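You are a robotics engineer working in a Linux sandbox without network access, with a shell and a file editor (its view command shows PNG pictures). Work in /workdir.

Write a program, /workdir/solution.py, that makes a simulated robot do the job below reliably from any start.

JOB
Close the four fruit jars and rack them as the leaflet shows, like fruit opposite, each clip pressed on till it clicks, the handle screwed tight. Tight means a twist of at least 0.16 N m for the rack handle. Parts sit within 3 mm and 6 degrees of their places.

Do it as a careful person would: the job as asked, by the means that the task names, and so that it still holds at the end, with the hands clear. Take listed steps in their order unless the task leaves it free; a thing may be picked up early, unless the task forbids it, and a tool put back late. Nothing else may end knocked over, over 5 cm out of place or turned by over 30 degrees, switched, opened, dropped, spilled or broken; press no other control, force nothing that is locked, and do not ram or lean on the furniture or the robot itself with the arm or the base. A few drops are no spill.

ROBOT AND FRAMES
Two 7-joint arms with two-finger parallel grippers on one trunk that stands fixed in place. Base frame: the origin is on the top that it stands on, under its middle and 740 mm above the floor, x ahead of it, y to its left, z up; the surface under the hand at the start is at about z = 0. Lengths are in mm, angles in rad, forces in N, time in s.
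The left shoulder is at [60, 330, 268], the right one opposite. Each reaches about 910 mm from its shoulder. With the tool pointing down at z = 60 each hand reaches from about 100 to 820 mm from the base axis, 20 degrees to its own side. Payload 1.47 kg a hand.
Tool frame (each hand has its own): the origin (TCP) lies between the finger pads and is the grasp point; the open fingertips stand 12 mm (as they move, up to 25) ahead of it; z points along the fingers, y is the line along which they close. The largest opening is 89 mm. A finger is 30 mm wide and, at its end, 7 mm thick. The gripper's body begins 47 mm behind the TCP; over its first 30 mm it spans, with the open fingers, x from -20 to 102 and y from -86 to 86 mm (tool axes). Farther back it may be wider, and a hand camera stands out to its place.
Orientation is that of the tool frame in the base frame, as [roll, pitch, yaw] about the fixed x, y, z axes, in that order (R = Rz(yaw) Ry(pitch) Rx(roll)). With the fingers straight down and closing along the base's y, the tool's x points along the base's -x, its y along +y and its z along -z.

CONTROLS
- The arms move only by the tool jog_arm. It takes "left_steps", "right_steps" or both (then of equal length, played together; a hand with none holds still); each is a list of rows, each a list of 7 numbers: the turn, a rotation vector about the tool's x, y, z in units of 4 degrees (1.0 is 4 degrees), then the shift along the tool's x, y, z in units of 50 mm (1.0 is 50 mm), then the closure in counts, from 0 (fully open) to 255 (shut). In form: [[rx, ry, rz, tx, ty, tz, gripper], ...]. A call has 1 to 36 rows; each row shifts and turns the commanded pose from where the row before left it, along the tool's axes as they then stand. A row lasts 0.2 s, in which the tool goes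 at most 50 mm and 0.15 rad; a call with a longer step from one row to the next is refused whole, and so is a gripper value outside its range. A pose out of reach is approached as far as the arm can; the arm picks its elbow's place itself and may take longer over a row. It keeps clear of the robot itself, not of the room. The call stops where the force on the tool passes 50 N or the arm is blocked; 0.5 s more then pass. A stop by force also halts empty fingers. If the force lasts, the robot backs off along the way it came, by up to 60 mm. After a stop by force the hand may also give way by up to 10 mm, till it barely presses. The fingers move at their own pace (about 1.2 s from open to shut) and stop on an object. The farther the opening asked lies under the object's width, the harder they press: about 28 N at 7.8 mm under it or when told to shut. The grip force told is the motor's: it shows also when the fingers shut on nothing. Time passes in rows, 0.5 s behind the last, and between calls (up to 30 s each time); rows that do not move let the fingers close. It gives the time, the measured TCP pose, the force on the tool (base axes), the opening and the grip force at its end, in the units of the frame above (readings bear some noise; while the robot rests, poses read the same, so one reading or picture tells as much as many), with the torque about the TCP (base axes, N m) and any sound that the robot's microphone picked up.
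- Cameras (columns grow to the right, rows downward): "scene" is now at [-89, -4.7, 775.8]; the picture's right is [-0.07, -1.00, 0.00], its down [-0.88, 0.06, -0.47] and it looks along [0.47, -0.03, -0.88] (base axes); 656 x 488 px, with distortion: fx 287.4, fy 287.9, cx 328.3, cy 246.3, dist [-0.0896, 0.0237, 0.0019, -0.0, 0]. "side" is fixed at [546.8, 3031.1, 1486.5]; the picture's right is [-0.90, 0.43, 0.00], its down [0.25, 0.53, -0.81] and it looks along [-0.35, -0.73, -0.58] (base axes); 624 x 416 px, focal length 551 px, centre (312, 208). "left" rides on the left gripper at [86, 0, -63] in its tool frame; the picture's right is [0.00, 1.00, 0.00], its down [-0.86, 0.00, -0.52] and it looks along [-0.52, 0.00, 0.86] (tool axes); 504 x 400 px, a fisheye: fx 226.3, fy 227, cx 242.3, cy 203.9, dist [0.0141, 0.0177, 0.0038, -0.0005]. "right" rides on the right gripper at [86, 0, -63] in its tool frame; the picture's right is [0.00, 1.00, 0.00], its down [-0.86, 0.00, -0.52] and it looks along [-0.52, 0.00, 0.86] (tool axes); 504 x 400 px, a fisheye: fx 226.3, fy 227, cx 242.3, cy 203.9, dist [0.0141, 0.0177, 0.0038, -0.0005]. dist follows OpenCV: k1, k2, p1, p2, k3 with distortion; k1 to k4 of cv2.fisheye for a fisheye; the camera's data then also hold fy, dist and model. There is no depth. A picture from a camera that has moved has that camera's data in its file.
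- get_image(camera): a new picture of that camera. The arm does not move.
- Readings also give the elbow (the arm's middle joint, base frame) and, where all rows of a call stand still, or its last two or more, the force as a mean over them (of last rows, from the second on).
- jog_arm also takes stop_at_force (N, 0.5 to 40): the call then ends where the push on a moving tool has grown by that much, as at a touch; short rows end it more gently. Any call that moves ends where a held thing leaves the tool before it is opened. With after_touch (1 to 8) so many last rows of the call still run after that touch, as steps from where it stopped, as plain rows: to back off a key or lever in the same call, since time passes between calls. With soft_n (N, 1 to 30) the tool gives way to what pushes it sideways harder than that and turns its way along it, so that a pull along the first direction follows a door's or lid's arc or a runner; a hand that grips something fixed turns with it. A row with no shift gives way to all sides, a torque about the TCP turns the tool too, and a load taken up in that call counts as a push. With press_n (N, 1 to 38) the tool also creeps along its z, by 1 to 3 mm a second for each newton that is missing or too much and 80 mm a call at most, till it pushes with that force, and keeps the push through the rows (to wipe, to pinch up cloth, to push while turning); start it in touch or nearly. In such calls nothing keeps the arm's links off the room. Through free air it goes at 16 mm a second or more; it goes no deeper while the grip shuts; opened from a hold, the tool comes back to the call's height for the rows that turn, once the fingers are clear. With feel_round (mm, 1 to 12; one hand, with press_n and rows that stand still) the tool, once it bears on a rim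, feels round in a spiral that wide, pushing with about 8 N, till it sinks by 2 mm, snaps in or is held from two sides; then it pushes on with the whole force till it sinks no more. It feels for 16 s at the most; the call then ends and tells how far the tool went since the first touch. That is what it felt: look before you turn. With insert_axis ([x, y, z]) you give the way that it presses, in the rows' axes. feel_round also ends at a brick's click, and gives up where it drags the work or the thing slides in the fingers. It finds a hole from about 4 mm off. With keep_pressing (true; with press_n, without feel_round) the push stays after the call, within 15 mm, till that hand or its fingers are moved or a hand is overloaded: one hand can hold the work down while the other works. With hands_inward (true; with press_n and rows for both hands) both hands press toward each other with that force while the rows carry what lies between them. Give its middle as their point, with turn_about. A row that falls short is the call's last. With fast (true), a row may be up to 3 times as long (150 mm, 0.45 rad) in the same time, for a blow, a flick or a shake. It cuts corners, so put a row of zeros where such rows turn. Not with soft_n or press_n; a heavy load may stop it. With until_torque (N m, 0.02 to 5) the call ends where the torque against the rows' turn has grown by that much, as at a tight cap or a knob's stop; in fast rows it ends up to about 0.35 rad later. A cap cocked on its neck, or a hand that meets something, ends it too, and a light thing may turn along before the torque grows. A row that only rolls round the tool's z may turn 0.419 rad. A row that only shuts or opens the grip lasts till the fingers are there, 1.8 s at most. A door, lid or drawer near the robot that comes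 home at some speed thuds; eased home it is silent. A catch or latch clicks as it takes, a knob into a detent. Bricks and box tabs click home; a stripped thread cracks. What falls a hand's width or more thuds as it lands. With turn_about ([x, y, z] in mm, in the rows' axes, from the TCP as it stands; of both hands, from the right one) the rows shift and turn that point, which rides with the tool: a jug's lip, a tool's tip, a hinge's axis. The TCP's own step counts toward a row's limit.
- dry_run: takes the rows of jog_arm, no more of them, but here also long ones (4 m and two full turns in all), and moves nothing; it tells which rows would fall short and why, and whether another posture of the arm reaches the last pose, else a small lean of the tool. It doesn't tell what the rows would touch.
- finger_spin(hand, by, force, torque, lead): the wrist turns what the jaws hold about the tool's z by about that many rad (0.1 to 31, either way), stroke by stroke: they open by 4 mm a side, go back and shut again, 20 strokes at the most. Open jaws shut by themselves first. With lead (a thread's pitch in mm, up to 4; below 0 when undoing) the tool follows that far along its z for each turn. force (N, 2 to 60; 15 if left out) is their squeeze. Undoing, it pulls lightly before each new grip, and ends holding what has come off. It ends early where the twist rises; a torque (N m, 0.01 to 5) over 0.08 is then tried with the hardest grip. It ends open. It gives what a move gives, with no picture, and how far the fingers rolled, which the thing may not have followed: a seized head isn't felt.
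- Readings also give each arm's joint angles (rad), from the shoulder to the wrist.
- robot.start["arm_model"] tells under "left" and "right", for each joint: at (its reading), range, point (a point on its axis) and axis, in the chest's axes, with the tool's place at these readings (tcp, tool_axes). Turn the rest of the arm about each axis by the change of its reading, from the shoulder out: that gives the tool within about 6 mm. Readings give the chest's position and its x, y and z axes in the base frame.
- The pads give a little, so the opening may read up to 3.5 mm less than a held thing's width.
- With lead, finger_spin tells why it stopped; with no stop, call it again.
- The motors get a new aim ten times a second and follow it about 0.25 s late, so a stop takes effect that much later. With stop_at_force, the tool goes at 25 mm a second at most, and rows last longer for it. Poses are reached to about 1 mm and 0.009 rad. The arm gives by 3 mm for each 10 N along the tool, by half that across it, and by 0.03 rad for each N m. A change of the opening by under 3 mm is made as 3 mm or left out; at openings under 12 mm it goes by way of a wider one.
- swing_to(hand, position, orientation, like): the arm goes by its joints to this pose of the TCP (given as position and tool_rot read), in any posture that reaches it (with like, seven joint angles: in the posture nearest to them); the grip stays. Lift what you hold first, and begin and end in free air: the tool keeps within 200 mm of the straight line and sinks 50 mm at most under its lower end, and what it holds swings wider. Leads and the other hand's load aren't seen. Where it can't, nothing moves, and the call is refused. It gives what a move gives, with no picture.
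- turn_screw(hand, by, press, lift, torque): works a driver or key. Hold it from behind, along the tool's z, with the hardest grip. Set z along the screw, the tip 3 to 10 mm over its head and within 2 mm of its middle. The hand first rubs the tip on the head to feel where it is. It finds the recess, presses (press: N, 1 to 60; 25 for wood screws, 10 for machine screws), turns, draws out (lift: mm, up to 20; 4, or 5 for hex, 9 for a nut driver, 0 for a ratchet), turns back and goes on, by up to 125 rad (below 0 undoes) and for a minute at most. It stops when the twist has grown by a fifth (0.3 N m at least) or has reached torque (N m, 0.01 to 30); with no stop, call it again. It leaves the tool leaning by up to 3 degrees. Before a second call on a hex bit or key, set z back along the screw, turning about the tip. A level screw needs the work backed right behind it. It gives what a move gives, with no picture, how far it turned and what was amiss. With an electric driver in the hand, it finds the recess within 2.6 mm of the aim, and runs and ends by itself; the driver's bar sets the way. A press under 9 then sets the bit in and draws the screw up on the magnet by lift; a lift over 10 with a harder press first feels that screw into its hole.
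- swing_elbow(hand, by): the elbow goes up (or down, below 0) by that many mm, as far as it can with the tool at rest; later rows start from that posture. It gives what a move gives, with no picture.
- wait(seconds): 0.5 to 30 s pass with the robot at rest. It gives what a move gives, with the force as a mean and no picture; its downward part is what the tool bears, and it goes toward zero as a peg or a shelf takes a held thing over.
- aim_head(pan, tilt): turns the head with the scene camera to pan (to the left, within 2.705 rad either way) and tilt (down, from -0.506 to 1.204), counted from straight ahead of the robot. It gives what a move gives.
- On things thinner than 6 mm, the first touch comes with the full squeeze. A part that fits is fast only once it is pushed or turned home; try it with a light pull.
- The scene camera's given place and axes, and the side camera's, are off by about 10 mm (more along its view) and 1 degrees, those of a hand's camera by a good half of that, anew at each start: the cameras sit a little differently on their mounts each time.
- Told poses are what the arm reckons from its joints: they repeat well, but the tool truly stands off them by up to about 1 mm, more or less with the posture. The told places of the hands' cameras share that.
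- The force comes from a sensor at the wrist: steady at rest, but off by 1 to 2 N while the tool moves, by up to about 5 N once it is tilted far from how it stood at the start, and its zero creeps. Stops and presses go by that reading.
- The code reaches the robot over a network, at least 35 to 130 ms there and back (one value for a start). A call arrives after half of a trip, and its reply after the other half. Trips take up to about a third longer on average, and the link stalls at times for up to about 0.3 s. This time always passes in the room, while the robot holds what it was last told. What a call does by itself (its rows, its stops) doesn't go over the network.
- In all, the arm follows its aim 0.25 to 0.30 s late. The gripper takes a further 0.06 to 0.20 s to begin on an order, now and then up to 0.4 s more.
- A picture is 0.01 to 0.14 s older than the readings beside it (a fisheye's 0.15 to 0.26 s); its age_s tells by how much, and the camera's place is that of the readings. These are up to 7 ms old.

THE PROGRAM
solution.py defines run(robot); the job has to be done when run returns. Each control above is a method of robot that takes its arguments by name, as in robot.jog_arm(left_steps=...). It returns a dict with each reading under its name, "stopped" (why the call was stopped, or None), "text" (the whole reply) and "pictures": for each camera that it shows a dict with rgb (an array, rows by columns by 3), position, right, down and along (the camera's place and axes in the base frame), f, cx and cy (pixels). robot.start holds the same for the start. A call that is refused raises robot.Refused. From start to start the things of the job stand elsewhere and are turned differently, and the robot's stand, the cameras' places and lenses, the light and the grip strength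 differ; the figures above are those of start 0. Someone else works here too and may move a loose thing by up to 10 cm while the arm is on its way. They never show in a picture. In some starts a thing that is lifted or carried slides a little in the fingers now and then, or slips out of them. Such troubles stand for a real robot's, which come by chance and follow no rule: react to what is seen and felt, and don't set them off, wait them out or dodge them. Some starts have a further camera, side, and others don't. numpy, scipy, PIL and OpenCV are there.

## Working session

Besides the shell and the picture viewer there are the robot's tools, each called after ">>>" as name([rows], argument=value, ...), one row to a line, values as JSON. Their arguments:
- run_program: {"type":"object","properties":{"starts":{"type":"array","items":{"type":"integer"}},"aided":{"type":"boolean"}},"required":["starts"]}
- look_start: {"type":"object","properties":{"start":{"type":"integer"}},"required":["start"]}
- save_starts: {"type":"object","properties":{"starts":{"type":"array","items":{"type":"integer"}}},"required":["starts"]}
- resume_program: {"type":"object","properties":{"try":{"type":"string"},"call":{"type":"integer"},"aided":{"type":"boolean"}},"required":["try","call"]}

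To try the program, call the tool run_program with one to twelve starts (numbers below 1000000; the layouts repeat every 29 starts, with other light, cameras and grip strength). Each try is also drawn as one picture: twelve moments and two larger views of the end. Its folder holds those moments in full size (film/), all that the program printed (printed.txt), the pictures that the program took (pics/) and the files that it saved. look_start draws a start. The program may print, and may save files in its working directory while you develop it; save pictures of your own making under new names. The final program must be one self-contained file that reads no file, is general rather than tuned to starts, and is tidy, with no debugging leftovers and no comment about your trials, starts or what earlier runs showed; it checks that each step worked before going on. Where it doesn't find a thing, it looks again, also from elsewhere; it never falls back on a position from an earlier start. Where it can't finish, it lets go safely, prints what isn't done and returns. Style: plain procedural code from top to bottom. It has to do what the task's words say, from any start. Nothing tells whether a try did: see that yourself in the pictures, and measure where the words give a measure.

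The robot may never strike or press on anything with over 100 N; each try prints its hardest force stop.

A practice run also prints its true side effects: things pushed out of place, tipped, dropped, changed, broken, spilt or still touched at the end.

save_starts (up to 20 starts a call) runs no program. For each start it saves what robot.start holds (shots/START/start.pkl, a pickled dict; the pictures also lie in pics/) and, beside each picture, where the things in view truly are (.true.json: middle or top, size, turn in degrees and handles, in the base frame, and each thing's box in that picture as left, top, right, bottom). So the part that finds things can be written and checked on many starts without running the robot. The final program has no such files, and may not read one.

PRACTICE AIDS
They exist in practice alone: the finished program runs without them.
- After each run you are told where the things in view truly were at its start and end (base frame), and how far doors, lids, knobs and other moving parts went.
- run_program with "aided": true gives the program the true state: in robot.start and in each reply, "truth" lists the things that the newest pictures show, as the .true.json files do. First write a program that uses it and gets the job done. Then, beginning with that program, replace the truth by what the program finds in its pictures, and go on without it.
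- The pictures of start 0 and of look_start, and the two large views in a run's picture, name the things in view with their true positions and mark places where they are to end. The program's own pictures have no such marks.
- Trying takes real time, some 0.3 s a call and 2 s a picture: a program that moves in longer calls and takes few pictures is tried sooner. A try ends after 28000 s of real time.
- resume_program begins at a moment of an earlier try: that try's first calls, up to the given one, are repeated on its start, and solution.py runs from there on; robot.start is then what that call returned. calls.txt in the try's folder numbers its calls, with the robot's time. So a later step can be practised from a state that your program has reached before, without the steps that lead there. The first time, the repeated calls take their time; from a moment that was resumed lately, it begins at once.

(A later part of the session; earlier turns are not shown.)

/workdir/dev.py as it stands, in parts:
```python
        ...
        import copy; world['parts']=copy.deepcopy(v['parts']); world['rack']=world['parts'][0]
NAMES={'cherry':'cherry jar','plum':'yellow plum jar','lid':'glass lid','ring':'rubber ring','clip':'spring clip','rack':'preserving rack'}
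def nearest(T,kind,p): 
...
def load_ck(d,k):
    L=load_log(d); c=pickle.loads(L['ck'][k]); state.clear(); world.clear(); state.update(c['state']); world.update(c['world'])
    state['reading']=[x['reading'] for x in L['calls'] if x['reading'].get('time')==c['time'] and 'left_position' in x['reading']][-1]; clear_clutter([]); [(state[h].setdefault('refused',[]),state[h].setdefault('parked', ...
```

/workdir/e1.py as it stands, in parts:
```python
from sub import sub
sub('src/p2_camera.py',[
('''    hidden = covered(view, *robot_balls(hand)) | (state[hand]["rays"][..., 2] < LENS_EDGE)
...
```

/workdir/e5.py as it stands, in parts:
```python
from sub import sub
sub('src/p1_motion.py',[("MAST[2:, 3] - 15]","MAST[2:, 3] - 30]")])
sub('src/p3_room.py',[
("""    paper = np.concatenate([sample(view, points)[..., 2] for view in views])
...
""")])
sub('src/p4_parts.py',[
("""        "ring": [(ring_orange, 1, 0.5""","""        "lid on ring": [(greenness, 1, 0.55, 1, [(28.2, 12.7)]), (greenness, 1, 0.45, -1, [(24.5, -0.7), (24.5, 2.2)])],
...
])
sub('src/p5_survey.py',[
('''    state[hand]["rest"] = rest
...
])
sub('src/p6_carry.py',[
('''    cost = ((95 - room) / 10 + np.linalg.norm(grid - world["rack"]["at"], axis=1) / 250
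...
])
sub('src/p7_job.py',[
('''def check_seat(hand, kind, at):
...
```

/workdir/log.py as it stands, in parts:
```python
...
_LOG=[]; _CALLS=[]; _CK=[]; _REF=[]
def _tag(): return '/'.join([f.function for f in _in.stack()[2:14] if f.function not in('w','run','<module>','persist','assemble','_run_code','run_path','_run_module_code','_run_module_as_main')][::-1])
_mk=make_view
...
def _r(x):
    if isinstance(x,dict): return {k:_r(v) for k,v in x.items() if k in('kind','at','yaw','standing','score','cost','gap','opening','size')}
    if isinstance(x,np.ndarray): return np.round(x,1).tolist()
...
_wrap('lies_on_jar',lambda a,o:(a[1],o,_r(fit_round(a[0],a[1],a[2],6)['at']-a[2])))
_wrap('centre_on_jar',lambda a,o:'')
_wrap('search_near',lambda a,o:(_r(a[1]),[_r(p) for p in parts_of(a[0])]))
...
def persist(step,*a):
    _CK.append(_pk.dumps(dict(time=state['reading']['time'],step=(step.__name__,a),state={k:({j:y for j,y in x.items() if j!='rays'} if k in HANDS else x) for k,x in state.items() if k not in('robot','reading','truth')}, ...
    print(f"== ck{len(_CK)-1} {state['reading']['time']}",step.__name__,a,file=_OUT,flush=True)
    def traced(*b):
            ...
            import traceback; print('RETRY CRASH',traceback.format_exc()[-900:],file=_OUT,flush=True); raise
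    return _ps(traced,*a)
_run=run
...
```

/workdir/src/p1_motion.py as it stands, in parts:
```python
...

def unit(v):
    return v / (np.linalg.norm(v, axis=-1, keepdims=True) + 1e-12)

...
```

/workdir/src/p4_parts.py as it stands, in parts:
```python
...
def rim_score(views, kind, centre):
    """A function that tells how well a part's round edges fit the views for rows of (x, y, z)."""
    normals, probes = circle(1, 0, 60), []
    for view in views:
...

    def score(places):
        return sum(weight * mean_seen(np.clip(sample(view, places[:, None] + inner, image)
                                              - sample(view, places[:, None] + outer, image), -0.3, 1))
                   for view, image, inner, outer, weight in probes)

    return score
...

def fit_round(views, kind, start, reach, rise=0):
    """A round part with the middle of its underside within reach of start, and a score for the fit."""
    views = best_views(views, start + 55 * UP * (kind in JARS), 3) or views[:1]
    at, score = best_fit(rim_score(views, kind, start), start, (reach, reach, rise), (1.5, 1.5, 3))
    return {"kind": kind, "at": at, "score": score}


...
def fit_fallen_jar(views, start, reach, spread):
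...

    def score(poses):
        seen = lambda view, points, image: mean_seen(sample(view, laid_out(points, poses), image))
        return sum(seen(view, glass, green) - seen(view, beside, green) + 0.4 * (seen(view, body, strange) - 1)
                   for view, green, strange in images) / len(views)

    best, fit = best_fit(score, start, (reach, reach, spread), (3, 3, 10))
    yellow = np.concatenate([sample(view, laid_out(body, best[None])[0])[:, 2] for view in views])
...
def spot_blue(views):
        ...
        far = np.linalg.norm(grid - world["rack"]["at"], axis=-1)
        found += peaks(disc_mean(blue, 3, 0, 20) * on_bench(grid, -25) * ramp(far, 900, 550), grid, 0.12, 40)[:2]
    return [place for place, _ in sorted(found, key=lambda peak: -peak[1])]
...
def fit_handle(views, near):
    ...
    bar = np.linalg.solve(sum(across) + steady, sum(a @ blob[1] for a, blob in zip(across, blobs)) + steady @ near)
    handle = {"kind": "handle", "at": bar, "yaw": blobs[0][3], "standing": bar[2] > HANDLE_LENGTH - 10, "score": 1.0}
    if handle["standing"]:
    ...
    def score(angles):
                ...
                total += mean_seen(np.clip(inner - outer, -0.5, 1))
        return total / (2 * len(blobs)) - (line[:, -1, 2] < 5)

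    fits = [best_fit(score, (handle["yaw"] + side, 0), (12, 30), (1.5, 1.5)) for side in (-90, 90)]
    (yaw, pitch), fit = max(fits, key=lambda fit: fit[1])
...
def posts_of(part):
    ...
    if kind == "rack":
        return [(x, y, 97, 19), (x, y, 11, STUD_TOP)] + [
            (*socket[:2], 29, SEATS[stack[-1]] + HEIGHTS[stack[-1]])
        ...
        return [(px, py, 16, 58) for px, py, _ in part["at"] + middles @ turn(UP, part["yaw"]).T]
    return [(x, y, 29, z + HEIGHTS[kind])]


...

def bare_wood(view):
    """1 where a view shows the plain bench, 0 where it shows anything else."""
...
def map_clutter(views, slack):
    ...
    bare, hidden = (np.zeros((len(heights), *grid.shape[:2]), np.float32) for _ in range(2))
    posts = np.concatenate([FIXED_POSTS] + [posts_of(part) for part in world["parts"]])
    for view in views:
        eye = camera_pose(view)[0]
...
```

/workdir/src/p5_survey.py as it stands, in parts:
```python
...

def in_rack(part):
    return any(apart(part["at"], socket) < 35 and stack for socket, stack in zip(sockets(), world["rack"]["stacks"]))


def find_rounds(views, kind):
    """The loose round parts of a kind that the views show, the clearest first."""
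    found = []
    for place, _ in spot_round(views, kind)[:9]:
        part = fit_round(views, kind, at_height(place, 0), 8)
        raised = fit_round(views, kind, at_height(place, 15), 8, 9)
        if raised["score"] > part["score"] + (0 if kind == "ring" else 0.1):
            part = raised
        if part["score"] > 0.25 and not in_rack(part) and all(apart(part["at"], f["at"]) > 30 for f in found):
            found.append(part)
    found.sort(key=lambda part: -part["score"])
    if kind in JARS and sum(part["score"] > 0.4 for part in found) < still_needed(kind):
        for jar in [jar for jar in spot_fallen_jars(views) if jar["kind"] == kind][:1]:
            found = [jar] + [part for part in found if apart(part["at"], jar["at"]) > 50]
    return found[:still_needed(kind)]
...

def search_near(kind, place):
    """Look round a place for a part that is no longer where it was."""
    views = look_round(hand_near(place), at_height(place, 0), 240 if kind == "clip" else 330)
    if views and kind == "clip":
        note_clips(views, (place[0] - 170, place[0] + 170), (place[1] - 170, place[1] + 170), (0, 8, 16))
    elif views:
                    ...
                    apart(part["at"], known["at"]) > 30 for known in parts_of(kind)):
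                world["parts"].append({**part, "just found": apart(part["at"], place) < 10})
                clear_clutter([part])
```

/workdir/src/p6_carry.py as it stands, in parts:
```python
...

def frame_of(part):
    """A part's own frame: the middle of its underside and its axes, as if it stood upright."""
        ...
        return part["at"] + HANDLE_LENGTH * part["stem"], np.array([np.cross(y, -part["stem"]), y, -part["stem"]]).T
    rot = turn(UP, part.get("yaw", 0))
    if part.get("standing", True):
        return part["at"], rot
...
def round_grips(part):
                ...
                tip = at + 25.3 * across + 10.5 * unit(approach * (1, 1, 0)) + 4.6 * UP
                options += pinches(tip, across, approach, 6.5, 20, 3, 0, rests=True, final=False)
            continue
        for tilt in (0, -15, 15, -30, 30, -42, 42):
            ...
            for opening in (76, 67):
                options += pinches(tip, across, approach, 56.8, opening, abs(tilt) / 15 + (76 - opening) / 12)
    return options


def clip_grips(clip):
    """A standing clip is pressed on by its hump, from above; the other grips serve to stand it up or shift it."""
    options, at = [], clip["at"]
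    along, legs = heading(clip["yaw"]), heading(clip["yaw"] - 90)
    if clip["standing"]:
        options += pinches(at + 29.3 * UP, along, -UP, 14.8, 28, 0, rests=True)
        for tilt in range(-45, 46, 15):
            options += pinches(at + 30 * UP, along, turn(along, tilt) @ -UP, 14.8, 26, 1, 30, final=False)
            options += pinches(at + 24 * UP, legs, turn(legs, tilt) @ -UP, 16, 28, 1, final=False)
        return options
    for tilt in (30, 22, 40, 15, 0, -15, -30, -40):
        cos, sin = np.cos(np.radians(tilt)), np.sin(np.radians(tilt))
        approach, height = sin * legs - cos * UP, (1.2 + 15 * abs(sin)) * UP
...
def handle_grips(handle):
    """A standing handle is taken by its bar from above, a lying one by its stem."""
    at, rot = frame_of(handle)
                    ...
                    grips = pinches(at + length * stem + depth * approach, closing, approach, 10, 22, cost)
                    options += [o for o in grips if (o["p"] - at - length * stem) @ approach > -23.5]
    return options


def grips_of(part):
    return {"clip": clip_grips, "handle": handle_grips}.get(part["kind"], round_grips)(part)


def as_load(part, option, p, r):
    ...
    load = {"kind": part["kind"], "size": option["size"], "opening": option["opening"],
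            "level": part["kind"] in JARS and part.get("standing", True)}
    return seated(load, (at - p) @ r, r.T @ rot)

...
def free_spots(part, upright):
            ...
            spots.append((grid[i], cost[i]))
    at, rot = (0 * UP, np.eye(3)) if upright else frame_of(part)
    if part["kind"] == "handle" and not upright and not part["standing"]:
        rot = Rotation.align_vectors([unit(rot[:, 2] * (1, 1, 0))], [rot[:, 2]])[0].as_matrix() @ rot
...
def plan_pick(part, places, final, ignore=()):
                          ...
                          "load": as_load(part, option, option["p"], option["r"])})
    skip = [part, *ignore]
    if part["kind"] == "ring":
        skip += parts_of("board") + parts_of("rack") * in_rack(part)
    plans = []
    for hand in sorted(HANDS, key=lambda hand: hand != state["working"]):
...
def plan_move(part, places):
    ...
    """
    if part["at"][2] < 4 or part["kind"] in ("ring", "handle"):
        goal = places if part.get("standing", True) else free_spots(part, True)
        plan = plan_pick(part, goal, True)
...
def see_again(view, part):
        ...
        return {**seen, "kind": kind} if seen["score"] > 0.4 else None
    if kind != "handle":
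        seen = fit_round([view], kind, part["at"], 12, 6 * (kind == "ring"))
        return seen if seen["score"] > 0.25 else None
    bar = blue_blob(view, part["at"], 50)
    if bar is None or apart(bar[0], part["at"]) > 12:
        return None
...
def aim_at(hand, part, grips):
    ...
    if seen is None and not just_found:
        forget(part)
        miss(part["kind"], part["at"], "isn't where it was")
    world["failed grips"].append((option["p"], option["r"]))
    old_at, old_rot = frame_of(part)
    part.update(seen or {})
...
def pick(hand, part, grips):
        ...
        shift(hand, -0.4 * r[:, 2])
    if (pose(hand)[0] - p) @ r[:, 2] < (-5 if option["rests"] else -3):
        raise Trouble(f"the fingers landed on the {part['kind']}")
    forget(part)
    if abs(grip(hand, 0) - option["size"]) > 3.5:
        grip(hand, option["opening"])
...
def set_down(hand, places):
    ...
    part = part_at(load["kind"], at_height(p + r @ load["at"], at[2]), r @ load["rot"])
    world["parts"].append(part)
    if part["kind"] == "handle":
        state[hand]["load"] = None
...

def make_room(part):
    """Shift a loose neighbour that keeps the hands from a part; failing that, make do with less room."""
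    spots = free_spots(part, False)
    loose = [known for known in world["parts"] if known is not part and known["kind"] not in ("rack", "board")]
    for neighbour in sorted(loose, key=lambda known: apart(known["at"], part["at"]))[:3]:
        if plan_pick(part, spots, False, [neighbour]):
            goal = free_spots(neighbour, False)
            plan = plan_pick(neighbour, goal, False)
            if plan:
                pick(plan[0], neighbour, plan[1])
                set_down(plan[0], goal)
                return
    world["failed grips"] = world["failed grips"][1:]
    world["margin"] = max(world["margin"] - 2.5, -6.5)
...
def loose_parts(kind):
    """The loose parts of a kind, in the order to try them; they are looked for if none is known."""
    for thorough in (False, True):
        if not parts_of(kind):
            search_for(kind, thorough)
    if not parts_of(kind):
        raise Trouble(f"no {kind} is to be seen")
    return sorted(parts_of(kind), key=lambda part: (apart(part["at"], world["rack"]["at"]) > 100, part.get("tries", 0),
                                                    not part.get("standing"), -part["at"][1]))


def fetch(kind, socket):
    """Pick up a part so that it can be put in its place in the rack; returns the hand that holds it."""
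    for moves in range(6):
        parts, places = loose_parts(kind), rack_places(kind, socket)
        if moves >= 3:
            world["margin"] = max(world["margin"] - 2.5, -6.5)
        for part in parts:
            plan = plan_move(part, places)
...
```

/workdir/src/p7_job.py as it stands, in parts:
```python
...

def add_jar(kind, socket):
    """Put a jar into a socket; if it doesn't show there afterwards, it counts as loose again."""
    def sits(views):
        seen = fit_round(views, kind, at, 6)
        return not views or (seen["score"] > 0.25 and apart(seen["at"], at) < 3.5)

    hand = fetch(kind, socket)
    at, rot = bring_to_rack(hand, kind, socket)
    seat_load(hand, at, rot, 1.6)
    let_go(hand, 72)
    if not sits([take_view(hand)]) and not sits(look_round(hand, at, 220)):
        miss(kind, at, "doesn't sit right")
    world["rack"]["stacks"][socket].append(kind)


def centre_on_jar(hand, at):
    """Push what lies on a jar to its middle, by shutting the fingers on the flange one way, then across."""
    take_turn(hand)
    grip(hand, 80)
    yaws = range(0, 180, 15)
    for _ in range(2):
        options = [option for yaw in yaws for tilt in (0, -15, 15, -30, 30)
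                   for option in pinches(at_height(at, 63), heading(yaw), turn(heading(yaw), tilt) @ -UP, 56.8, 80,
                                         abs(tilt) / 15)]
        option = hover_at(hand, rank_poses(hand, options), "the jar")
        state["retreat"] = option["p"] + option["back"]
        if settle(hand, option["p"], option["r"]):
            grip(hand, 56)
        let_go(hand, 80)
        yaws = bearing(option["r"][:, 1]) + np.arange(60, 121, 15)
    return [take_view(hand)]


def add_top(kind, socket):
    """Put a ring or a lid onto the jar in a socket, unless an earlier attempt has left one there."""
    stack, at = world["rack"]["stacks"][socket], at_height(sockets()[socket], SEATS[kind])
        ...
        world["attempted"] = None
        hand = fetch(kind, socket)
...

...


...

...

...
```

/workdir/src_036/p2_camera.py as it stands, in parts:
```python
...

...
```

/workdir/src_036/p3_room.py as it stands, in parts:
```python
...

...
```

```bash
cd /workdir; cat > t55.py <<'EOF'
exec(open('dev.py').read())
ims=[]
for d,n in (('037_start72',86),('037_start72',88),('037_start78',None)):
    L=load_log(d)
    if n is None: n=[k for k,e in enumerate(L['log']) if 'aim_at' in e['tag'] and 'start_handle' in e['tag']][0]
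    v=load_run(d,only=lambda k,e:k==n)[0]; H=[p for p in v['parts'] if p['kind']=='handle'] or [p for p in L['world']['parts'] if p['kind']=='handle']
    print(brief(H),brief(L['world']['bench'])); ims.append(v['rgb'][::1,::1,::-1][30:330,90:400])
for n in (82,83,84):
    v=load_run('037_start77',only=lambda k,e:k==n)[0]; ims.append(cv2.resize(v['rgb'][:,:,::-1],(378,300)))
grid(ims,3)
EOF
python3 t55.py; python3 t47.py 037_start77 1066 1077 rack | cut -c1-150
```

```text
[{handle [432.5 -519.2 7.4] yaw=74.0 standing=False score=0.64 stem=[-0.96 0.28 0.01] tries=1}] {side=[0.02 -1.00 0.00] edge=538.0 ahead=[1.00 0.00 0.00] foot=546.0 leaflets=[[-301.0 120.0] [219.0 645.0]]}
[{handle [427.0 -520.2 7.8] yaw=76.1 standing=False score=0.83 stem=[-0.97 0.25 -0.02] just found=True}] {side=[0.02 -1.00 0.00] edge=538.0 ahead=[1.00 0.00 0.00] foot=546.0 leaflets=[[-301.0 120.0] [219.0 645.0]]}
[{handle [225.6 -314.4 10.5] yaw=167.8 standing=False score=0.52 stem=[-0.19 -0.98 -0.04] tries=1}] {side=[0.00 -1.00 0.00] edge=634.0 ahead=[1.00 0.02 0.00] foot=552.0 leaflets=[[-442.0 -16.0] [118.0 534.0]]}
1068.1 shift/glide [200.6 -302.6 116.1] 10.0 27.6 [0.1, -0.1, -0.9] [347.0, -234.0, 15.0] 0  
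1069.6 hover_at/travel [249.3 -198.7 142.0] 10.0 27.6 [0.2, -0.4, -0.8] [347.0, -234.0, 15.0] 0  
1070.8 hover_at/travel [305.8 -102.3 195.9] 10.0 27.6 [0.3, -0.3, -0.7] [347.0, -234.0, 15.0] 0  
1072.8 hover_at/travel [354.5 -22.7 277.1] 10.0 28.1 [0.3, -0.7, -0.8] [347.0, -234.0, 15.0] 0  
1076.6 recover/grip [361.8 -8.3 209.4] 88.8 0.0 [0.3, -0.6, 0.3] [347.0, -234.0, 15.0] 0  
```

View /workdir/v/a.png

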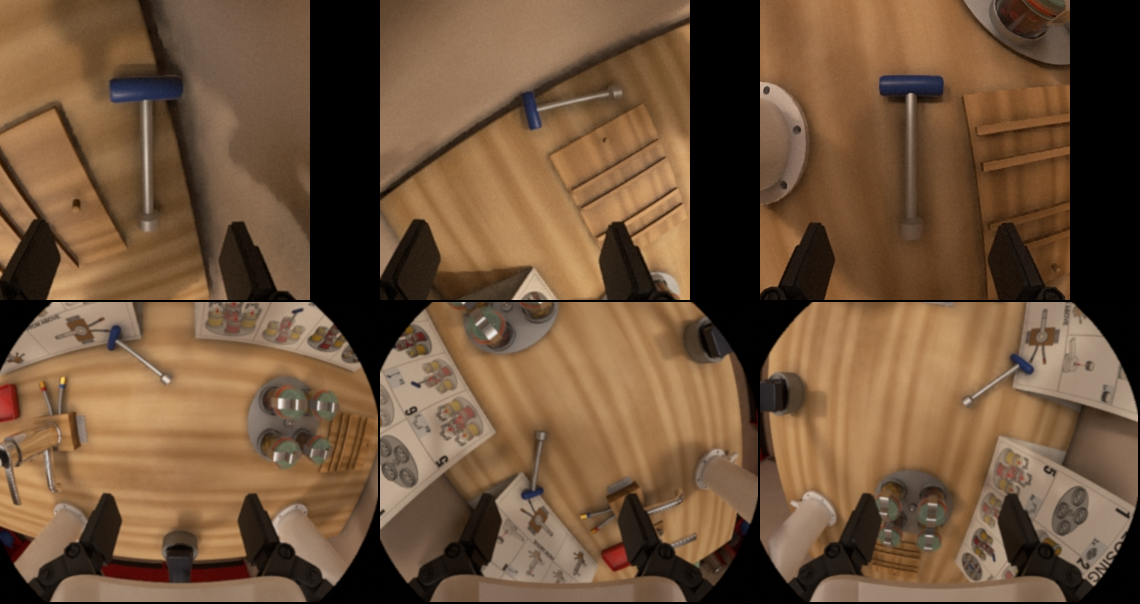

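```bash
cd /workdir
cat > t54.py <<'EOF'
exec(open('dev.py').read())
for d,upd in (('037_start72',dict(at=np.array([427.0,-520.2,7.8]),yaw=76.1,stem=unit(np.array([-0.97,0.25,-0.02])))),('037_start78',{})):
    load_ck(d,17); h=parts_of('handle')[0]; h.update(upd); G=grips_of(h); p,r=(np.array([o[k] for o in G]) for k in 'pr')
    out=[]
    for skip in ([h],[h]+parts_of('board')):
        g=hand_gap(p,r,22,skip); out.append(np.sort(g)[-3:].round(1))
    c=world['clutter']; world['clutter']=c*0+99; out.append(np.sort(hand_gap(p,r,22,[h]))[-3:].round(1)); world['clutter']=c
    g=bench_grid(*CLUTTER_AREA,CELL); H=world['heights']; m=(H>0)&(np.linalg.norm(g-h['at'],axis=-1)<200)
    print(d,len(G),out,m.sum(),m.any() and (g[m].min(0),g[m].max(0),H[m].max()),brief(parts_of('board')))
ims=[]
for d in ('037_start80','037_start82'):
    L=load_log(d); ns=[n for n,e in enumerate(L['log']) if 'search_near' in e['tag']][:3]
    V=load_run(d,only=lambda n,e:n in ns); T=[t for t in V[-1]['truth'] if t['name']=='rubber ring' and t['centre'][2]<30 and t.get('tilt',0)>3]
    print(ns,T[0]['centre'],T[0].get('tilt'),[k for k in T[0]])
    ims+=[over(v,[],T[0]['centre'],45,2.5) for v in V]
grid(ims,6)
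EOF
python3 t54.py; grep -E 'search_near|see_again' runs/037_start8[02]/trace.txt | tail -n +9 | grep -A3 search_near | cut -c13-170 | head -9
```

```text
037_start72 32 [array([-12.3, -12.3, -12.3]), array([-12.3, -12.3, -12.3]), array([-12.3, -12.3, -12.3])] 0 False [{board [354.3 -320.8 0.00] yaw=0.63}]
037_start78 56 [array([15.6, 15.9, 15.9]), array([15.6, 15.9, 15.9]), array([30.4, 30.4, 30.4])] 14 (array([ 222., -448.,    0.]), array([ 228., -394.,    0.]), np.float64(36.0)) [{board [357.2 -421.8 0.00] yaw=0.21}]
rt82/trace.txt:522 v57 search_near ([373.0 -579.5 49.7] [{ring [407.2 -555.5 5.7] s0.66}]) [0.9s]
rt82/trace.txt:526 v58 see_again ({ring [407.2 -555.5 5.7] s0.66} -> {ring [407.8 -561.2 -3.2] s0.44}) [0.0s]
rt82/trace.txt:536 v59 see_again ({ring [407.8 -561.2 -3.2] s0.44} -> {ring [413.6 -564.9 -12.7] s0.4}) [0.1s]
rt82/trace.txt:545 v60 see_again ({ring [413.6 -564.9 -12.7] s0.4} -> {ring [408.3 -561.5 -3.2] s0.48}) [0.0s]

rt82/trace.txt:599 v65 search_near ([412.2 -555.3 16.3] [{ring [400.7 -561.9 9.2] s0.73}]) [1.0s]
rt82/trace.txt:604 v66 see_again ({ring [400.7 -561.9 9.2] s0.73} -> {ring [400.4 -563.2 6.9] s0.54}) [0.0s]
rt82/trace.txt:614 v67 see_again ({ring [400.4 -563.2 6.9] s0.54} -> {ring [400.1 -561.4 10.4] s0.55}) [0.0s]
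rt82/trace.txt:627 v68 see_again ({ring [400.1 -561.4 10.4] s0.55} -> {ring [402.5 -560.6 14.8] s0.6}) [0.0s]Traceback (most recent call last):
  File "/workdir/t54.py", line 14, in <module>
    print(ns,T[0]['centre'],T[0].get('tilt'),[k for k in T[0]])
             ~^^^
IndexError: list index out of range
```

View /workdir/v/a.png

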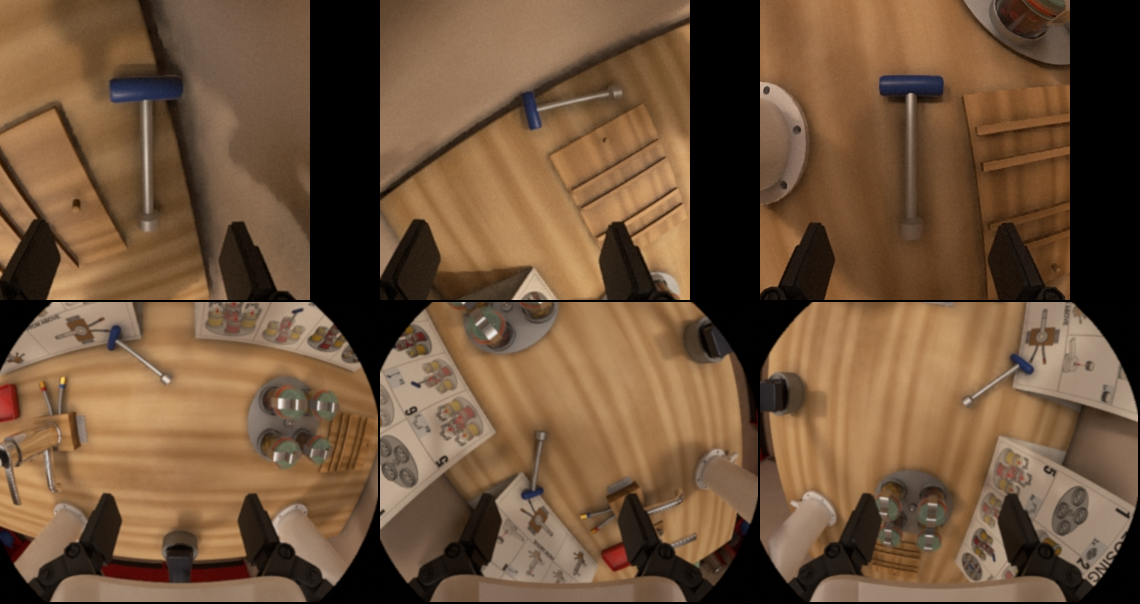

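```bash
cd /workdir; cat > t54.py <<'EOF'
exec(open('dev.py').read())
ims=[]
for d,c in (('037_start80',(412,-70,17)),('037_start82',(401,-561,13))):
    L=load_log(d); ns=[n for n,e in enumerate(L['log']) if 'search_near' in e['tag']][:3]
    V=load_run(d,only=lambda n,e:n in ns); T=nearest([t for v in V for t in v['truth']],'ring',c)
    print(ns,{k:T[k] for k in T if k not in('box','name')})
    ims+=[over(v,[],c,40,2.5) for v in V]
grid(ims,6)
EOF
python3 t54.py; grep -E 'search_near' runs/037_start80/trace.txt | cut -c1-170 | head -2
```

```text
[20, 21, 22] {'centre': [305.0, -247.0, 18.0], 'size': [57.0, 57.0, 3.0], 'yaw': -77.0, 'tilt': 0, 'foot_top_z': [16.0, 19.0]}
[54, 55, 56] {'centre': [408.0, -555.0, 12.0], 'size': [57.0, 57.0, 3.0], 'yaw': -1.0, 'tilt': 17, 'foot_top_z': [1.0, 23.0]}
139 v23 search_near ([612.0 -370.0 10.0] [{handle [612.3 -361.6 12.0] yaw: 96.88 np.False_ s0.75}]) [1.4s]
426 v55 search_near ([368.4 -27.8 103.9] [{ring [325.4 -334.5 12.9] s0.67} {ring [237.7 -355.3 12.7] s0.65} {ring [411.1 -71.0 12.0] s0.65}]) [1.3s]
```

View /workdir/v/a.png

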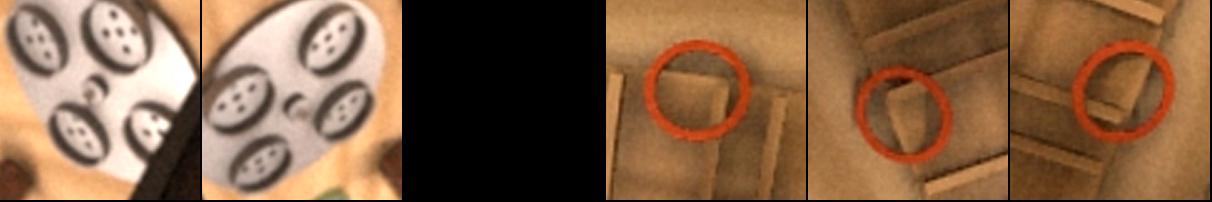

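```bash
cd /workdir; cp -r src src_037; cat > p_a.py <<'EOF'
from sub import sub
sub('src/p1_motion.py',[
('''def unit(v):''','''def tipped(tilts):
    """Rotations for rows of tilts, in degrees about the x and y axes."""
    return Rotation.from_rotvec(np.c_[tilts, np.zeros(len(tilts))], degrees=True).as_matrix()


def unit(v):''')])
sub('src/p4_parts.py',[
('''fit the views for rows of (x, y, z)."""
    normals''','''fit the views for rows of (x, y, z, two tilts)."""
    normals'''),
('''    def score(places):
        return sum(weight * mean_seen(np.clip(sample(view, places[:, None] + inner, image)
                                              - sample(view, places[:, None] + outer, image), -0.3, 1))
                   for view, image, inner, outer, weight in probes)
''','''    def score(poses):
        at, rot = poses[:, None, :3], tipped(poses[:, 3:]).transpose(0, 2, 1) if poses[:, 3:].any() else np.eye(3)
        return sum(weight * mean_seen(np.clip(sample(view, at + inner @ rot, image)
                                              - sample(view, at + outer @ rot, image), -0.3, 1))
                   for view, image, inner, outer, weight in probes)
'''),
('''def fit_round(views, kind, start, reach, rise=0):
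    """A round part with the middle of its underside within reach of start, and a score for the fit."""
    views = best_views(views, start + 55 * UP * (kind in JARS), 3) or views[:1]
    at, score = best_fit(rim_score(views, kind, start), start, (reach, reach, rise), (1.5, 1.5, 3))
    return {"kind": kind, "at": at, "score": score}
''','''def fit_round(views, kind, start, reach, rise=0, tilt=(0, 0), spread=0):
    """A round part with the middle of its underside within reach of start, and a score for the fit."""
    views = best_views(views, start + 55 * UP * (kind in JARS), 3) or views[:1]
    best, score = best_fit(rim_score(views, kind, start), (*start, *tilt), (reach, reach, rise, spread, spread),
                           (1.5, 1.5, 3, 12, 12))
    return {"kind": kind, "at": at_height(best, max(best[2], 0)), "tilt": best[3:], "score": score}


def with_tilt(views, part):
    """A part as it is, or refitted with a tilt if it is a ring or a lid that leans on something."""
    if part["kind"] not in ("ring", "lid"):
        return part
    leaning = fit_round(views, part["kind"], part["at"], 3.1, 9, spread=36)
    return leaning if np.hypot(*leaning["tilt"]) > 6 and leaning["score"] > part["score"] + 0.02 else part


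def fit_jar(views, jar, reach):
    """A standing jar refitted near its place, by the ring or the lid on it if it has one."""
    top = jar.get("top", jar["kind"])
    rise = (SEATS[top] - SEATS[jar["kind"]]) * UP
    seen = fit_round(views, top, jar["at"] + rise, reach)
    return {**jar, "at": seen["at"] - rise, "score": seen["score"]}
'''),
('on_bench(grid, -25) * ramp','on_bench(grid, -40) * ramp'),
('''    handle = {"kind": "handle", "at": bar, "yaw"''','''    bar[2] = max(bar[2], 9)
    handle = {"kind": "handle", "at": bar, "yaw"'''),
('''        return total / (2 * len(blobs)) - (line[:, -1, 2] < 5)

    fits = [best_fit(score, (handle["yaw"] + side, 0), (12, 30), (1.5, 1.5)) for side in (-90, 90)]''',
'''        return total / (2 * len(blobs)) - (line[:, -1, 2] < 10)

    fits = [best_fit(score, (handle["yaw"] + side, -bar[2] / 3), (12, 36), (1.5, 1.5)) for side in (-90, 90)]'''),
('return [(x, y, 97, 19), (x, y, 11, STUD_TOP)] + [','return [(x, y, 97, 4), (x, y, 10, 15), (x, y, 5, STUD_TOP)] + ['),
('''    return [(x, y, 29, z + HEIGHTS[kind])]
''','''    return [(x, y, 29, z + HEIGHTS[kind] + 8 * ("top" in part) + np.hypot(*part.get("tilt", (0, 0))) / 2)]
'''),
('''def bare_wood(view):''','''def floor_under(points):
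    """The height of the bench, the board or the rack's frame under these points."""
    floors = [planes[4, 3] * ((points @ planes[:4, :3].T - planes[:4, 3]).max(-1) < 0)
              for part in world["parts"] for planes in solids_of(part)]
    middle = np.linalg.norm((points - world["rack"]["at"])[..., :2], axis=-1)
    socket = np.linalg.norm((points[..., None, :] - sockets())[..., :2], axis=-1).min(-1)
    return np.max(floors + [6 * (middle < 97), 17 * (middle < 10), 19 * (np.abs(socket - 28.8) < 1.8)], 0)


def bare_wood(view):'''),
('''    posts = np.concatenate([FIXED_POSTS] + [posts_of(part) for part in world["parts"]])
''','''    posts = np.concatenate([FIXED_POSTS, [(*world["rack"]["at"][:2], 97, 19)], *map(posts_of, world["parts"])])
'''),
])
sub('src/p3_room.py',[
('''    """Blank out the leaflets in a view, for their drawings look like the parts."""
''','''    """Blank out the leaflets in a view, for their drawings look like the parts; the handle may lean on one."""
'''),
('''        view["colour"][np.kron(inside, np.ones((2, 2), bool))[:view["rgb"].shape[0], :view["rgb"].shape[1]]] = np.nan
''','''        inside = np.kron(inside, np.ones((2, 2), bool))[:view["rgb"].shape[0], :view["rgb"].shape[1]]
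        view["colour"][inside & ~near_blue(view)] = np.nan
''')])
sub('src/p2_camera.py',[
('''    handle_in_front = cv2.dilate((bar_blue(view) > 0.4).astype(np.uint8), np.ones((13, 13))) > 0
    hidden |= covered(view, TRUNK[:, :3], TRUNK[:, 3]) & ~handle_in_front
''','''    hidden |= covered(view, TRUNK[:, :3], TRUNK[:, 3]) & ~near_blue(view)
'''),
('''def arms_cover(looking):''','''def near_blue(view):
    """The pixels about what may be the handle's bar, which has to show in front of anything."""
    return cv2.dilate((bar_blue(view) > 0.4).astype(np.uint8), np.ones((13, 13))) > 0


def arms_cover(looking):''')])
sub('src/p5_survey.py',[
('''def search_near(kind, place):
    """Look round a place for a part that is no longer where it was."""
    views = look_round(hand_near(place), at_height(place, 0), 240 if kind == "clip" else 330)
''','''def search_near(kind, place):
    """Look round a place for a part that is no longer where it was; tells whether one turned up."""
    known_before = len(parts_of(kind))
    views = look_round(hand_near(place), at_height(place, 0), {"clip": 240, "ring": 260, "lid": 260}.get(kind, 330))
'''),
('''                world["parts"].append({**part, "just found": apart(part["at"], place) < 10})
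                clear_clutter([part])''','''                world["parts"].append({**with_tilt(views, part), "just found": apart(part["at"], place) < 10})
                clear_clutter([part])
    return len(parts_of(kind)) > known_before'''),
('''def in_rack(part):
    return any(apart(part["at"], socket) < 35 and stack for socket, stack in zip(sockets(), world["rack"]["stacks"]))
''','''def in_rack(part):
    return any(apart(part["at"], socket) < 35 and stack for socket, stack in zip(sockets(), world["rack"]["stacks"]))


def strays():
    """The loose parts, bar the handle, that lie on the rack; jars come first."""
    parts = [part for kind in SEATS for part in parts_of(kind)]
    return [part for part in parts if apart(part["at"], world["rack"]["at"]) < 110]


def loosen(socket):
    """Count the jar in a socket, with what lies on it, as a loose part again, so that it gets lifted out."""
    stack = world["rack"]["stacks"][socket]
    if 0 < len(stack) < len(LAYERS):
        world["parts"].append({"kind": stack[0], "at": sockets()[socket], "top": stack[-1]})
        world["doubtful"].add(socket)
        stack.clear()
'''),
])
sub('src/p6_carry.py',[
('''    rot = turn(UP, part.get("yaw", 0))
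''','''    rot = tilt_of(part) @ turn(UP, part.get("yaw", 0))
'''),
('''def frame_of(part):''','''def tilt_of(part):
    return tipped([part.get("tilt", (0, 0))])[0]


def frame_of(part):'''),
('''                options += pinches(tip, across, approach, 6.5, 20, 3, 0, rests=True, final=False)
''','''                for opening in (20, 14):
                    options += pinches(tip, across, approach, 6.5, opening, 8 - opening / 4, 0, rests=True, final=False)
'''),
('''                options += pinches(tip, across, approach, 56.8, opening, abs(tilt) / 15 + (76 - opening) / 12)
    return options''','''                options += pinches(tip, across, approach, 56.8, opening, abs(tilt) / 15 + (76 - opening) / 12)
    if part["kind"] in JARS and at[2] > 4:
        return [{**option, "back": HOVER * UP} for option in options]
    if np.any(part.get("tilt")) or apart(at, world["rack"]["at"]) < 110:
        rot = tilt_of(part)
        options = [{**o, "p": at + rot @ (o["p"] - at), "r": rot @ o["r"], "back": rot @ o["back"]} for o in options]
        return [{**o, "cost": o["cost"] + sunk(o)} for o in options if sunk(o) < 4 - world["margin"]]
    return options


def sunk(option):
    """How far a grip's fingertips would be in the bench, the board or the rack's frame."""
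    tips = np.array([(x, side * y, tip_reach(option["size"])) for x in range(-15, 16, 5) for side in (-1, 1)
                     for y in np.arange(option["size"] / 2, option["opening"] / 2 + 8, 2)])
    tips = option["p"] + tips @ option["r"].T
    return max(0, (floor_under(tips) - tips[:, 2]).max())'''),
('''    """A standing handle is taken by its bar from above, a lying one by its stem."""''',
'''    """A standing handle is taken by its bar from above, a lying one by its stem; an end of the bar serves to shift it."""'''),
('''                    options += [o for o in grips if (o["p"] - at - length * stem) @ approach > -23.5]
''','''                    options += [o for o in grips if (o["p"] - at - length * stem) @ approach > -23.5]
    for outward in (rot[:, 0], -rot[:, 0]):
        down = np.cross(outward, stem) * np.sign(np.cross(stem, outward)[2])
        for tilt in np.radians((0, 15, 30)):
            approach = np.cos(tilt) * down - np.sin(tilt) * outward
            options += pinches(handle["at"] + 22.5 * outward + 7 * down, stem, approach, 18.4, 30, 3, final=False)
'''),
('''            "level": part["kind"] in JARS and part.get("standing", True)}
''','''            "level": part["kind"] in JARS and part.get("standing", True),
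            "extras": {key: part[key] for key in ("top",) if key in part}}
'''),
('''    at, rot = (0 * UP, np.eye(3)) if upright else frame_of(part)
''','''    at, rot = (0 * UP, np.eye(3)) if upright else frame_of({**part, "tilt": (0, 0)})
'''),
('''    skip = [part, *ignore]
    if part["kind"] == "ring":
        skip += parts_of("board") + parts_of("rack") * in_rack(part)
''','''    skip = [part, *ignore] + parts_of("board") * (part["kind"] == "ring" or bool(np.any(part.get("tilt"))))
'''),
('''    if part["at"][2] < 4 or part["kind"] in ("ring", "handle"):
''','''    if (part["at"][2] < 4 or part["kind"] in ("ring", "handle")) and not np.any(part.get("tilt")):
'''),
('''    if kind != "handle":
        seen = fit_round([view], kind, part["at"], 12, 6 * (kind == "ring"))
        return''','''    if kind != "handle":
        tilt = part.get("tilt", (0, 0))
        rise = 6 * (kind == "ring" and not np.any(tilt))
        seen = fit_jar([view], part, 12) if kind in JARS else fit_round([view], kind, part["at"], 12, rise, tilt)
        return'''),
('''    if (pose(hand)[0] - p) @ r[:, 2] < (-5 if option["rests"] else -3):
        raise Trouble(f"the fingers landed on the {part['kind']}")
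    forget(part)
''','''    forget(part)
    if (pose(hand)[0] - p) @ r[:, 2] < (-5 if option["rests"] else -3):
        miss(part["kind"], part["at"], "doesn't let the fingers down")
'''),
('''    world["parts"].append(part)
    if part["kind"] == "handle":''','''    world["parts"].append({**part, **load["extras"]})
    if part["kind"] == "handle":'''),
('''def make_room(part):
    """Shift a loose neighbour that keeps the hands from a part; failing that, make do with less room."""
    spots = free_spots(part, False)
''','''def shift_part(part):
    """Put a part on a free spot as it is; tells whether there was a way to."""
    goal = free_spots(part, False)
    plan = plan_pick(part, goal, False)
    if plan:
        pick(plan[0], part, plan[1])
        set_down(plan[0], goal)
    return bool(plan)


def make_room(part):
    """Shift a neighbour that keeps the hands from a part; failing that, make do with less room."""
    racked = [(apart(socket, part["at"]), k) for k, socket in enumerate(sockets())
              if 0 < len(world["rack"]["stacks"][k]) < len(LAYERS)]
    if racked and min(racked)[0] < 75 and part["kind"] not in JARS:
        loosen(min(racked)[1])
        return
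    spots = free_spots(part, False)
'''),
('''        if plan_pick(part, spots, False, [neighbour]):
            goal = free_spots(neighbour, False)
            plan = plan_pick(neighbour, goal, False)
            if plan:
                pick(plan[0], neighbour, plan[1])
                set_down(plan[0], goal)
                return
''','''        if plan_pick(part, spots, False, [neighbour]) and shift_part(neighbour):
            return
'''),
('''    for thorough in (False, True):
        if not parts_of(kind):
            search_for(kind, thorough)
    if not parts_of(kind):
        raise Trouble(f"no {kind} is to be seen")
    return sorted(parts_of(kind), key=lambda part: (apart(part["at"], world["rack"]["at"]) > 100, part.get("tries", 0),
                                                    not part.get("standing"), -part["at"][1]))
''','''    for thorough in (False, True):
        if not parts_of(kind):
            search_for(kind, thorough)
    if not parts_of(kind):
        if kind != "handle" and kind not in world["sought in rack"]:
            world["sought in rack"][kind] = False
            for socket in range(len(SOCKETS)):
                loosen(socket)
        raise Trouble(f"no {kind} is to be seen")
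    return sorted(parts_of(kind), key=lambda part: (part.get("tries", 0), "top" not in part, not part.get("standing"),
                                                    -part["at"][1]))
'''),
('''        parts, places = loose_parts(kind), rack_places(kind, socket)
''','''        parts, places = loose_parts(kind), rack_places(kind, socket)
        if strays():
            raise Trouble("the rack has to be cleared first")
'''),
])
s=open('src/p7_job.py').read()
a=s.index('def add_jar('); b=s.index('def press_home(')
s=s[:a]+'''def add_jar(kind, socket):
    """Put a jar into a socket; if it doesn't show there afterwards, it counts as loose again."""
    def sits(views):
        seen = fit_jar(views, jar, 6) if views else None
        return not views or (seen["score"] > 0.25 and apart(seen["at"], at) < 3.5)

    hand = fetch(kind, socket)
    at, rot = bring_to_rack(hand, kind, socket)
    jar = {"kind": kind, "at": at, **state[hand]["load"]["extras"]}
    seat_load(hand, at, rot, 1.6)
    let_go(hand, 72)
    if not sits([take_view(hand)]) and not sits(look_round(hand, at, 220)):
        miss(kind, at, "doesn't sit right")
    world["rack"]["stacks"][socket].append(kind)


def centre_on_jar(hand, at):
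    """Push what lies on a jar to its middle, by shutting the fingers on the flange one way, then across."""
    take_turn(hand)
    grip(hand, 80)
    yaws = range(0, 180, 15)
    for _ in range(2):
        options = [option for yaw in yaws for tilt in (0, -15, 15, -30, 30)
                   for option in pinches(at_height(at, 63), heading(yaw), turn(heading(yaw), tilt) @ -UP, 56.8, 80,
                                         abs(tilt) / 15)]
        option = hover_at(hand, rank_poses(hand, options), "the jar")
        state["retreat"] = option["p"] + option["back"]
        if settle(hand, option["p"], option["r"]):
            grip(hand, 56)
        let_go(hand, 80)
        yaws = bearing(option["r"][:, 1]) + np.arange(60, 121, 15)


def inspect(socket):
    """Centre what lies on the jar in a socket, and see what that is."""
    at = sockets()[socket]
    hand = hand_near(at)
    centre_on_jar(hand, at)
    views = [take_view(hand)]
    tops = [kind for kind in ("lid", "ring") if lies_on_jar(views, kind, at_height(at, SEATS[kind]))]
    world["rack"]["stacks"][socket][1:] = ["ring", "lid"] if "lid" in tops else tops
    world["doubtful"].discard(socket)


def add_top(kind, socket):
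    """Put a ring or a lid onto the jar in a socket."""
    hand = fetch(kind, socket)
    at, rot = bring_to_rack(hand, kind, socket)
    world["doubtful"].add(socket)
    if kind == "lid":
        seat_load(hand, at, rot, 1.6)
    elif touch_down(hand, at, rot, 14) > 5:
        raise Trouble("something is in the ring's way")
    let_go(hand, 17 if kind == "ring" else 72)
    views, at = [take_view(hand)], at_height(at, SEATS[kind])
    if not lies_on_jar(views, kind, at) or (kind == "ring" and apart(fit_round(views, kind, at, 6)["at"], at) > 2.5):
        raise Trouble(f"the {kind} doesn't sit right")
    world["rack"]["stacks"][socket].append(kind)
    world["doubtful"].discard(socket)


'''+s[b:]
a=s.index('def assemble('); b=s.index('def stand_down(')
s=s[:a]+'''def advance():
    """Put right what is amiss in the rack, if anything is; else do the leaflet's next step."""
    stacks = world["rack"]["stacks"]
    for part in strays():
        return shift_part(part) or make_room(part)
    for kind in [kind for kind, done in world["sought in rack"].items() if not done]:
        world["sought in rack"][kind] = True
        return search_near(kind, world["rack"]["at"])
    for socket in [socket for socket in world["doubtful"] if 0 < len(stacks[socket]) < len(LAYERS)]:
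        return inspect(socket)
    for layer, step in enumerate((add_jar, add_top, add_top, add_clip)):
        for socket, kind in enumerate(LAYERS[layer]):
            if len(stacks[socket]) == layer:
                return step(kind, socket)
    return add_handle()


def assemble():
    """Work through the leaflet's steps, up to one that can't be done."""
    for _ in range(60):
        if world["handle"] == "tight" or not persist(advance):
            return


'''+s[b:]
open('src/p7_job.py','w').write(s)
sub('src/p7_job.py',[
('''        missing, state["missing"] = state["missing"], None
        grip(hand, OPEN)
        search_near(*missing)
''','''        (kind, place), state["missing"] = state["missing"], None
        grip(hand, OPEN)
        if not search_near(kind, place) and kind in ("ring", "lid"):
            world["doubtful"] |= {k for k, socket in enumerate(sockets()) if apart(socket, place) < 130}
'''),
('''        part = part_at(load["kind"], p + r @ load["at"], r @ load["rot"])
        set_down''','''        part = part_at(load["kind"], p + r @ load["at"], r @ load["rot"])
        set_down'''),
('''"failed grips": [], "attempted": None, "margin": 1.0,
''','''"failed grips": [], "margin": 1.0,
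                  "doubtful": set(), "sought in rack": {},
'''),
('''def persist(step, *arguments):''','''def persist(step):'''),('step(*arguments)','step()'),
])
for f in ('dev.py','log.py'):
    s=open(f).read().replace("world.setdefault('attempted',None);","world.setdefault('doubtful',set()); world.setdefault('sought in rack',{});"); open(f,'w').write(s)
sub('log.py',[("step.__name__,a,file=_OUT","step.__name__,[len(x) for x in world['rack']['stacks']],file=_OUT"),("return _ps(traced,*a)","return _ps(traced)"),
("_wrap('centre_on_jar',lambda a,o:'')","_wrap('inspect',lambda a,o:(a[0],world['rack']['stacks'][a[0]]))"),("'cost','gap'","'cost','tilt','top','gap'"),("'persist','assemble'","'persist','assemble','advance'")])
EOF
python3 p_a.py; cat > t54.py <<'EOF'
exec(open('dev.py').read())
for d in [x for x in sorted(os.listdir('runs')) if x[:3] in('036','037')]:
    L=load_log(d); ns=[n for n,e in enumerate(L['log']) if 'search_near' in e['tag']]
    for k in range(0,len(ns)-2):
        if ns[k+2]!=ns[k]+2 or (k and ns[k-1]==ns[k]-1 and (k-ns.index(max(n for n in ns[:k+1] if n-1 not in ns)))%3): continue
        T={tuple(t['centre']):t for n in ns[k:k+3] for t in L['log'][n]['truth'] or [] if t['name'] in('rubber ring','glass lid') and t['centre'][2]<45}
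        eye=np.mean([tool_of(L['log'][n]['reading'],L['log'][n]['hand'])[0] for n in ns[k:k+3]],0)
        T=sorted([t for t in T.values() if apart(t['centre'],eye)<130],key=lambda t:-t['tilt'])[:1]
        if not T: continue
        V=load_run(d,only=lambda n,e:n in ns[k:k+3]); at_view(V[-1]); t=T[0]; kind=t['name'].split()[1]; c=np.array(t['centre'],float)
        a=fit_round(V,kind,at_height(c,15),8,9); a0=fit_round(V,kind,at_height(c,0),8); a=a if a['score']>a0['score']+(kind=='lid')*.1 else a0
        t0=time.process_time(); b=fit_round(V,kind,a['at'],3.1,9,spread=36)
        print(d[:3],d[9:],kind,brief(c),t['tilt'],'|',brief(a['at']),brief(a['score']),'|',brief(b['at']),brief(b['tilt']),brief(b['score']),f'{time.process_time()-t0:.1f}s')
EOF
python3 t54.py 2>&1 | sed 's/\.0\+\b//g' | tail -24
```

```text
036 30 ring [271 244 2] 0 | [271.5 243.9 0] 0.82 | [271.4 244.3 0] [0.77 0] 0.82 1.4s
036 31 ring [268 -565 18] 0 | [268.9 -564.4 13.3] 0.64 | [269 -564.4 13.2] [-0.77 1.92] 0.65 1.6s
036 31 ring [388 -284 17] 166 | [385.3 -284.7 5.3] 0.73 | [385.1 -285 3.1] [-4 7.2] 0.75 1.5s
036 32 lid [250 58 7] 0 | [249.9 58 0] 0.76 | [248.6 58.1 0] [-2.1 3.6] 0.76 0.8s
036 32 ring [308 -570 18] 0 | [307.4 -570 15.1] 0.70 | [307.5 -569.9 16.7] [7.6 0] 0.70 1.4s
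036 33 ring [238 -382 18] 0 | [237.5 -382.4 14.1] 0.74 | [237.5 -382.4 14.6] [-1.15 2.7] 0.75 1.5s
036 33 ring [357 -202 17] 166 | [358.5 -202.6 8.5] 0.81 | [358.3 -202.4 9.9] [9.1 -6.4] 0.85 1.5s
036 39 ring [399 -570 18] 0 | [399.2 -571.8 15.9] 0.68 | [399.2 -571.8 15.9] [0.77 -1.54] 0.67 1.6s
036 39 lid [164 -200 7] 0 | [165.3 -201 0] 0.73 | [165.5 -202.2 1.92] [-5.6 0.77] 0.74 0.8s
037 76 lid [165 277 7] 0 | [164 276.8 0] 0.84 | [165.1 275.4 3.3] [-5.6 -1.92] 0.85 0.8s
037 76 lid [186 280 7] 0 | [185.6 279.5 0] 0.81 | [186.6 279.1 2.1] [-1.92 -4.8] 0.81 0.8s
037 80 ring [412 -70 17] 164 | [411 -71 12] 0.65 | [410.4 -70.4 16.4] [-17.8 9.9] 0.73 1.5s
037 82 ring [408 -555 12] 17 | [407.2 -555.5 5.7] 0.66 | [407.2 -555.5 11.1] [3.6 18.7] 0.79 1.5s
037 82 ring [401 -561 13] 12 | [400.7 -562 9] 0.73 | [400.8 -561.9 10.8] [5.6 12] 0.76 1.7s
```

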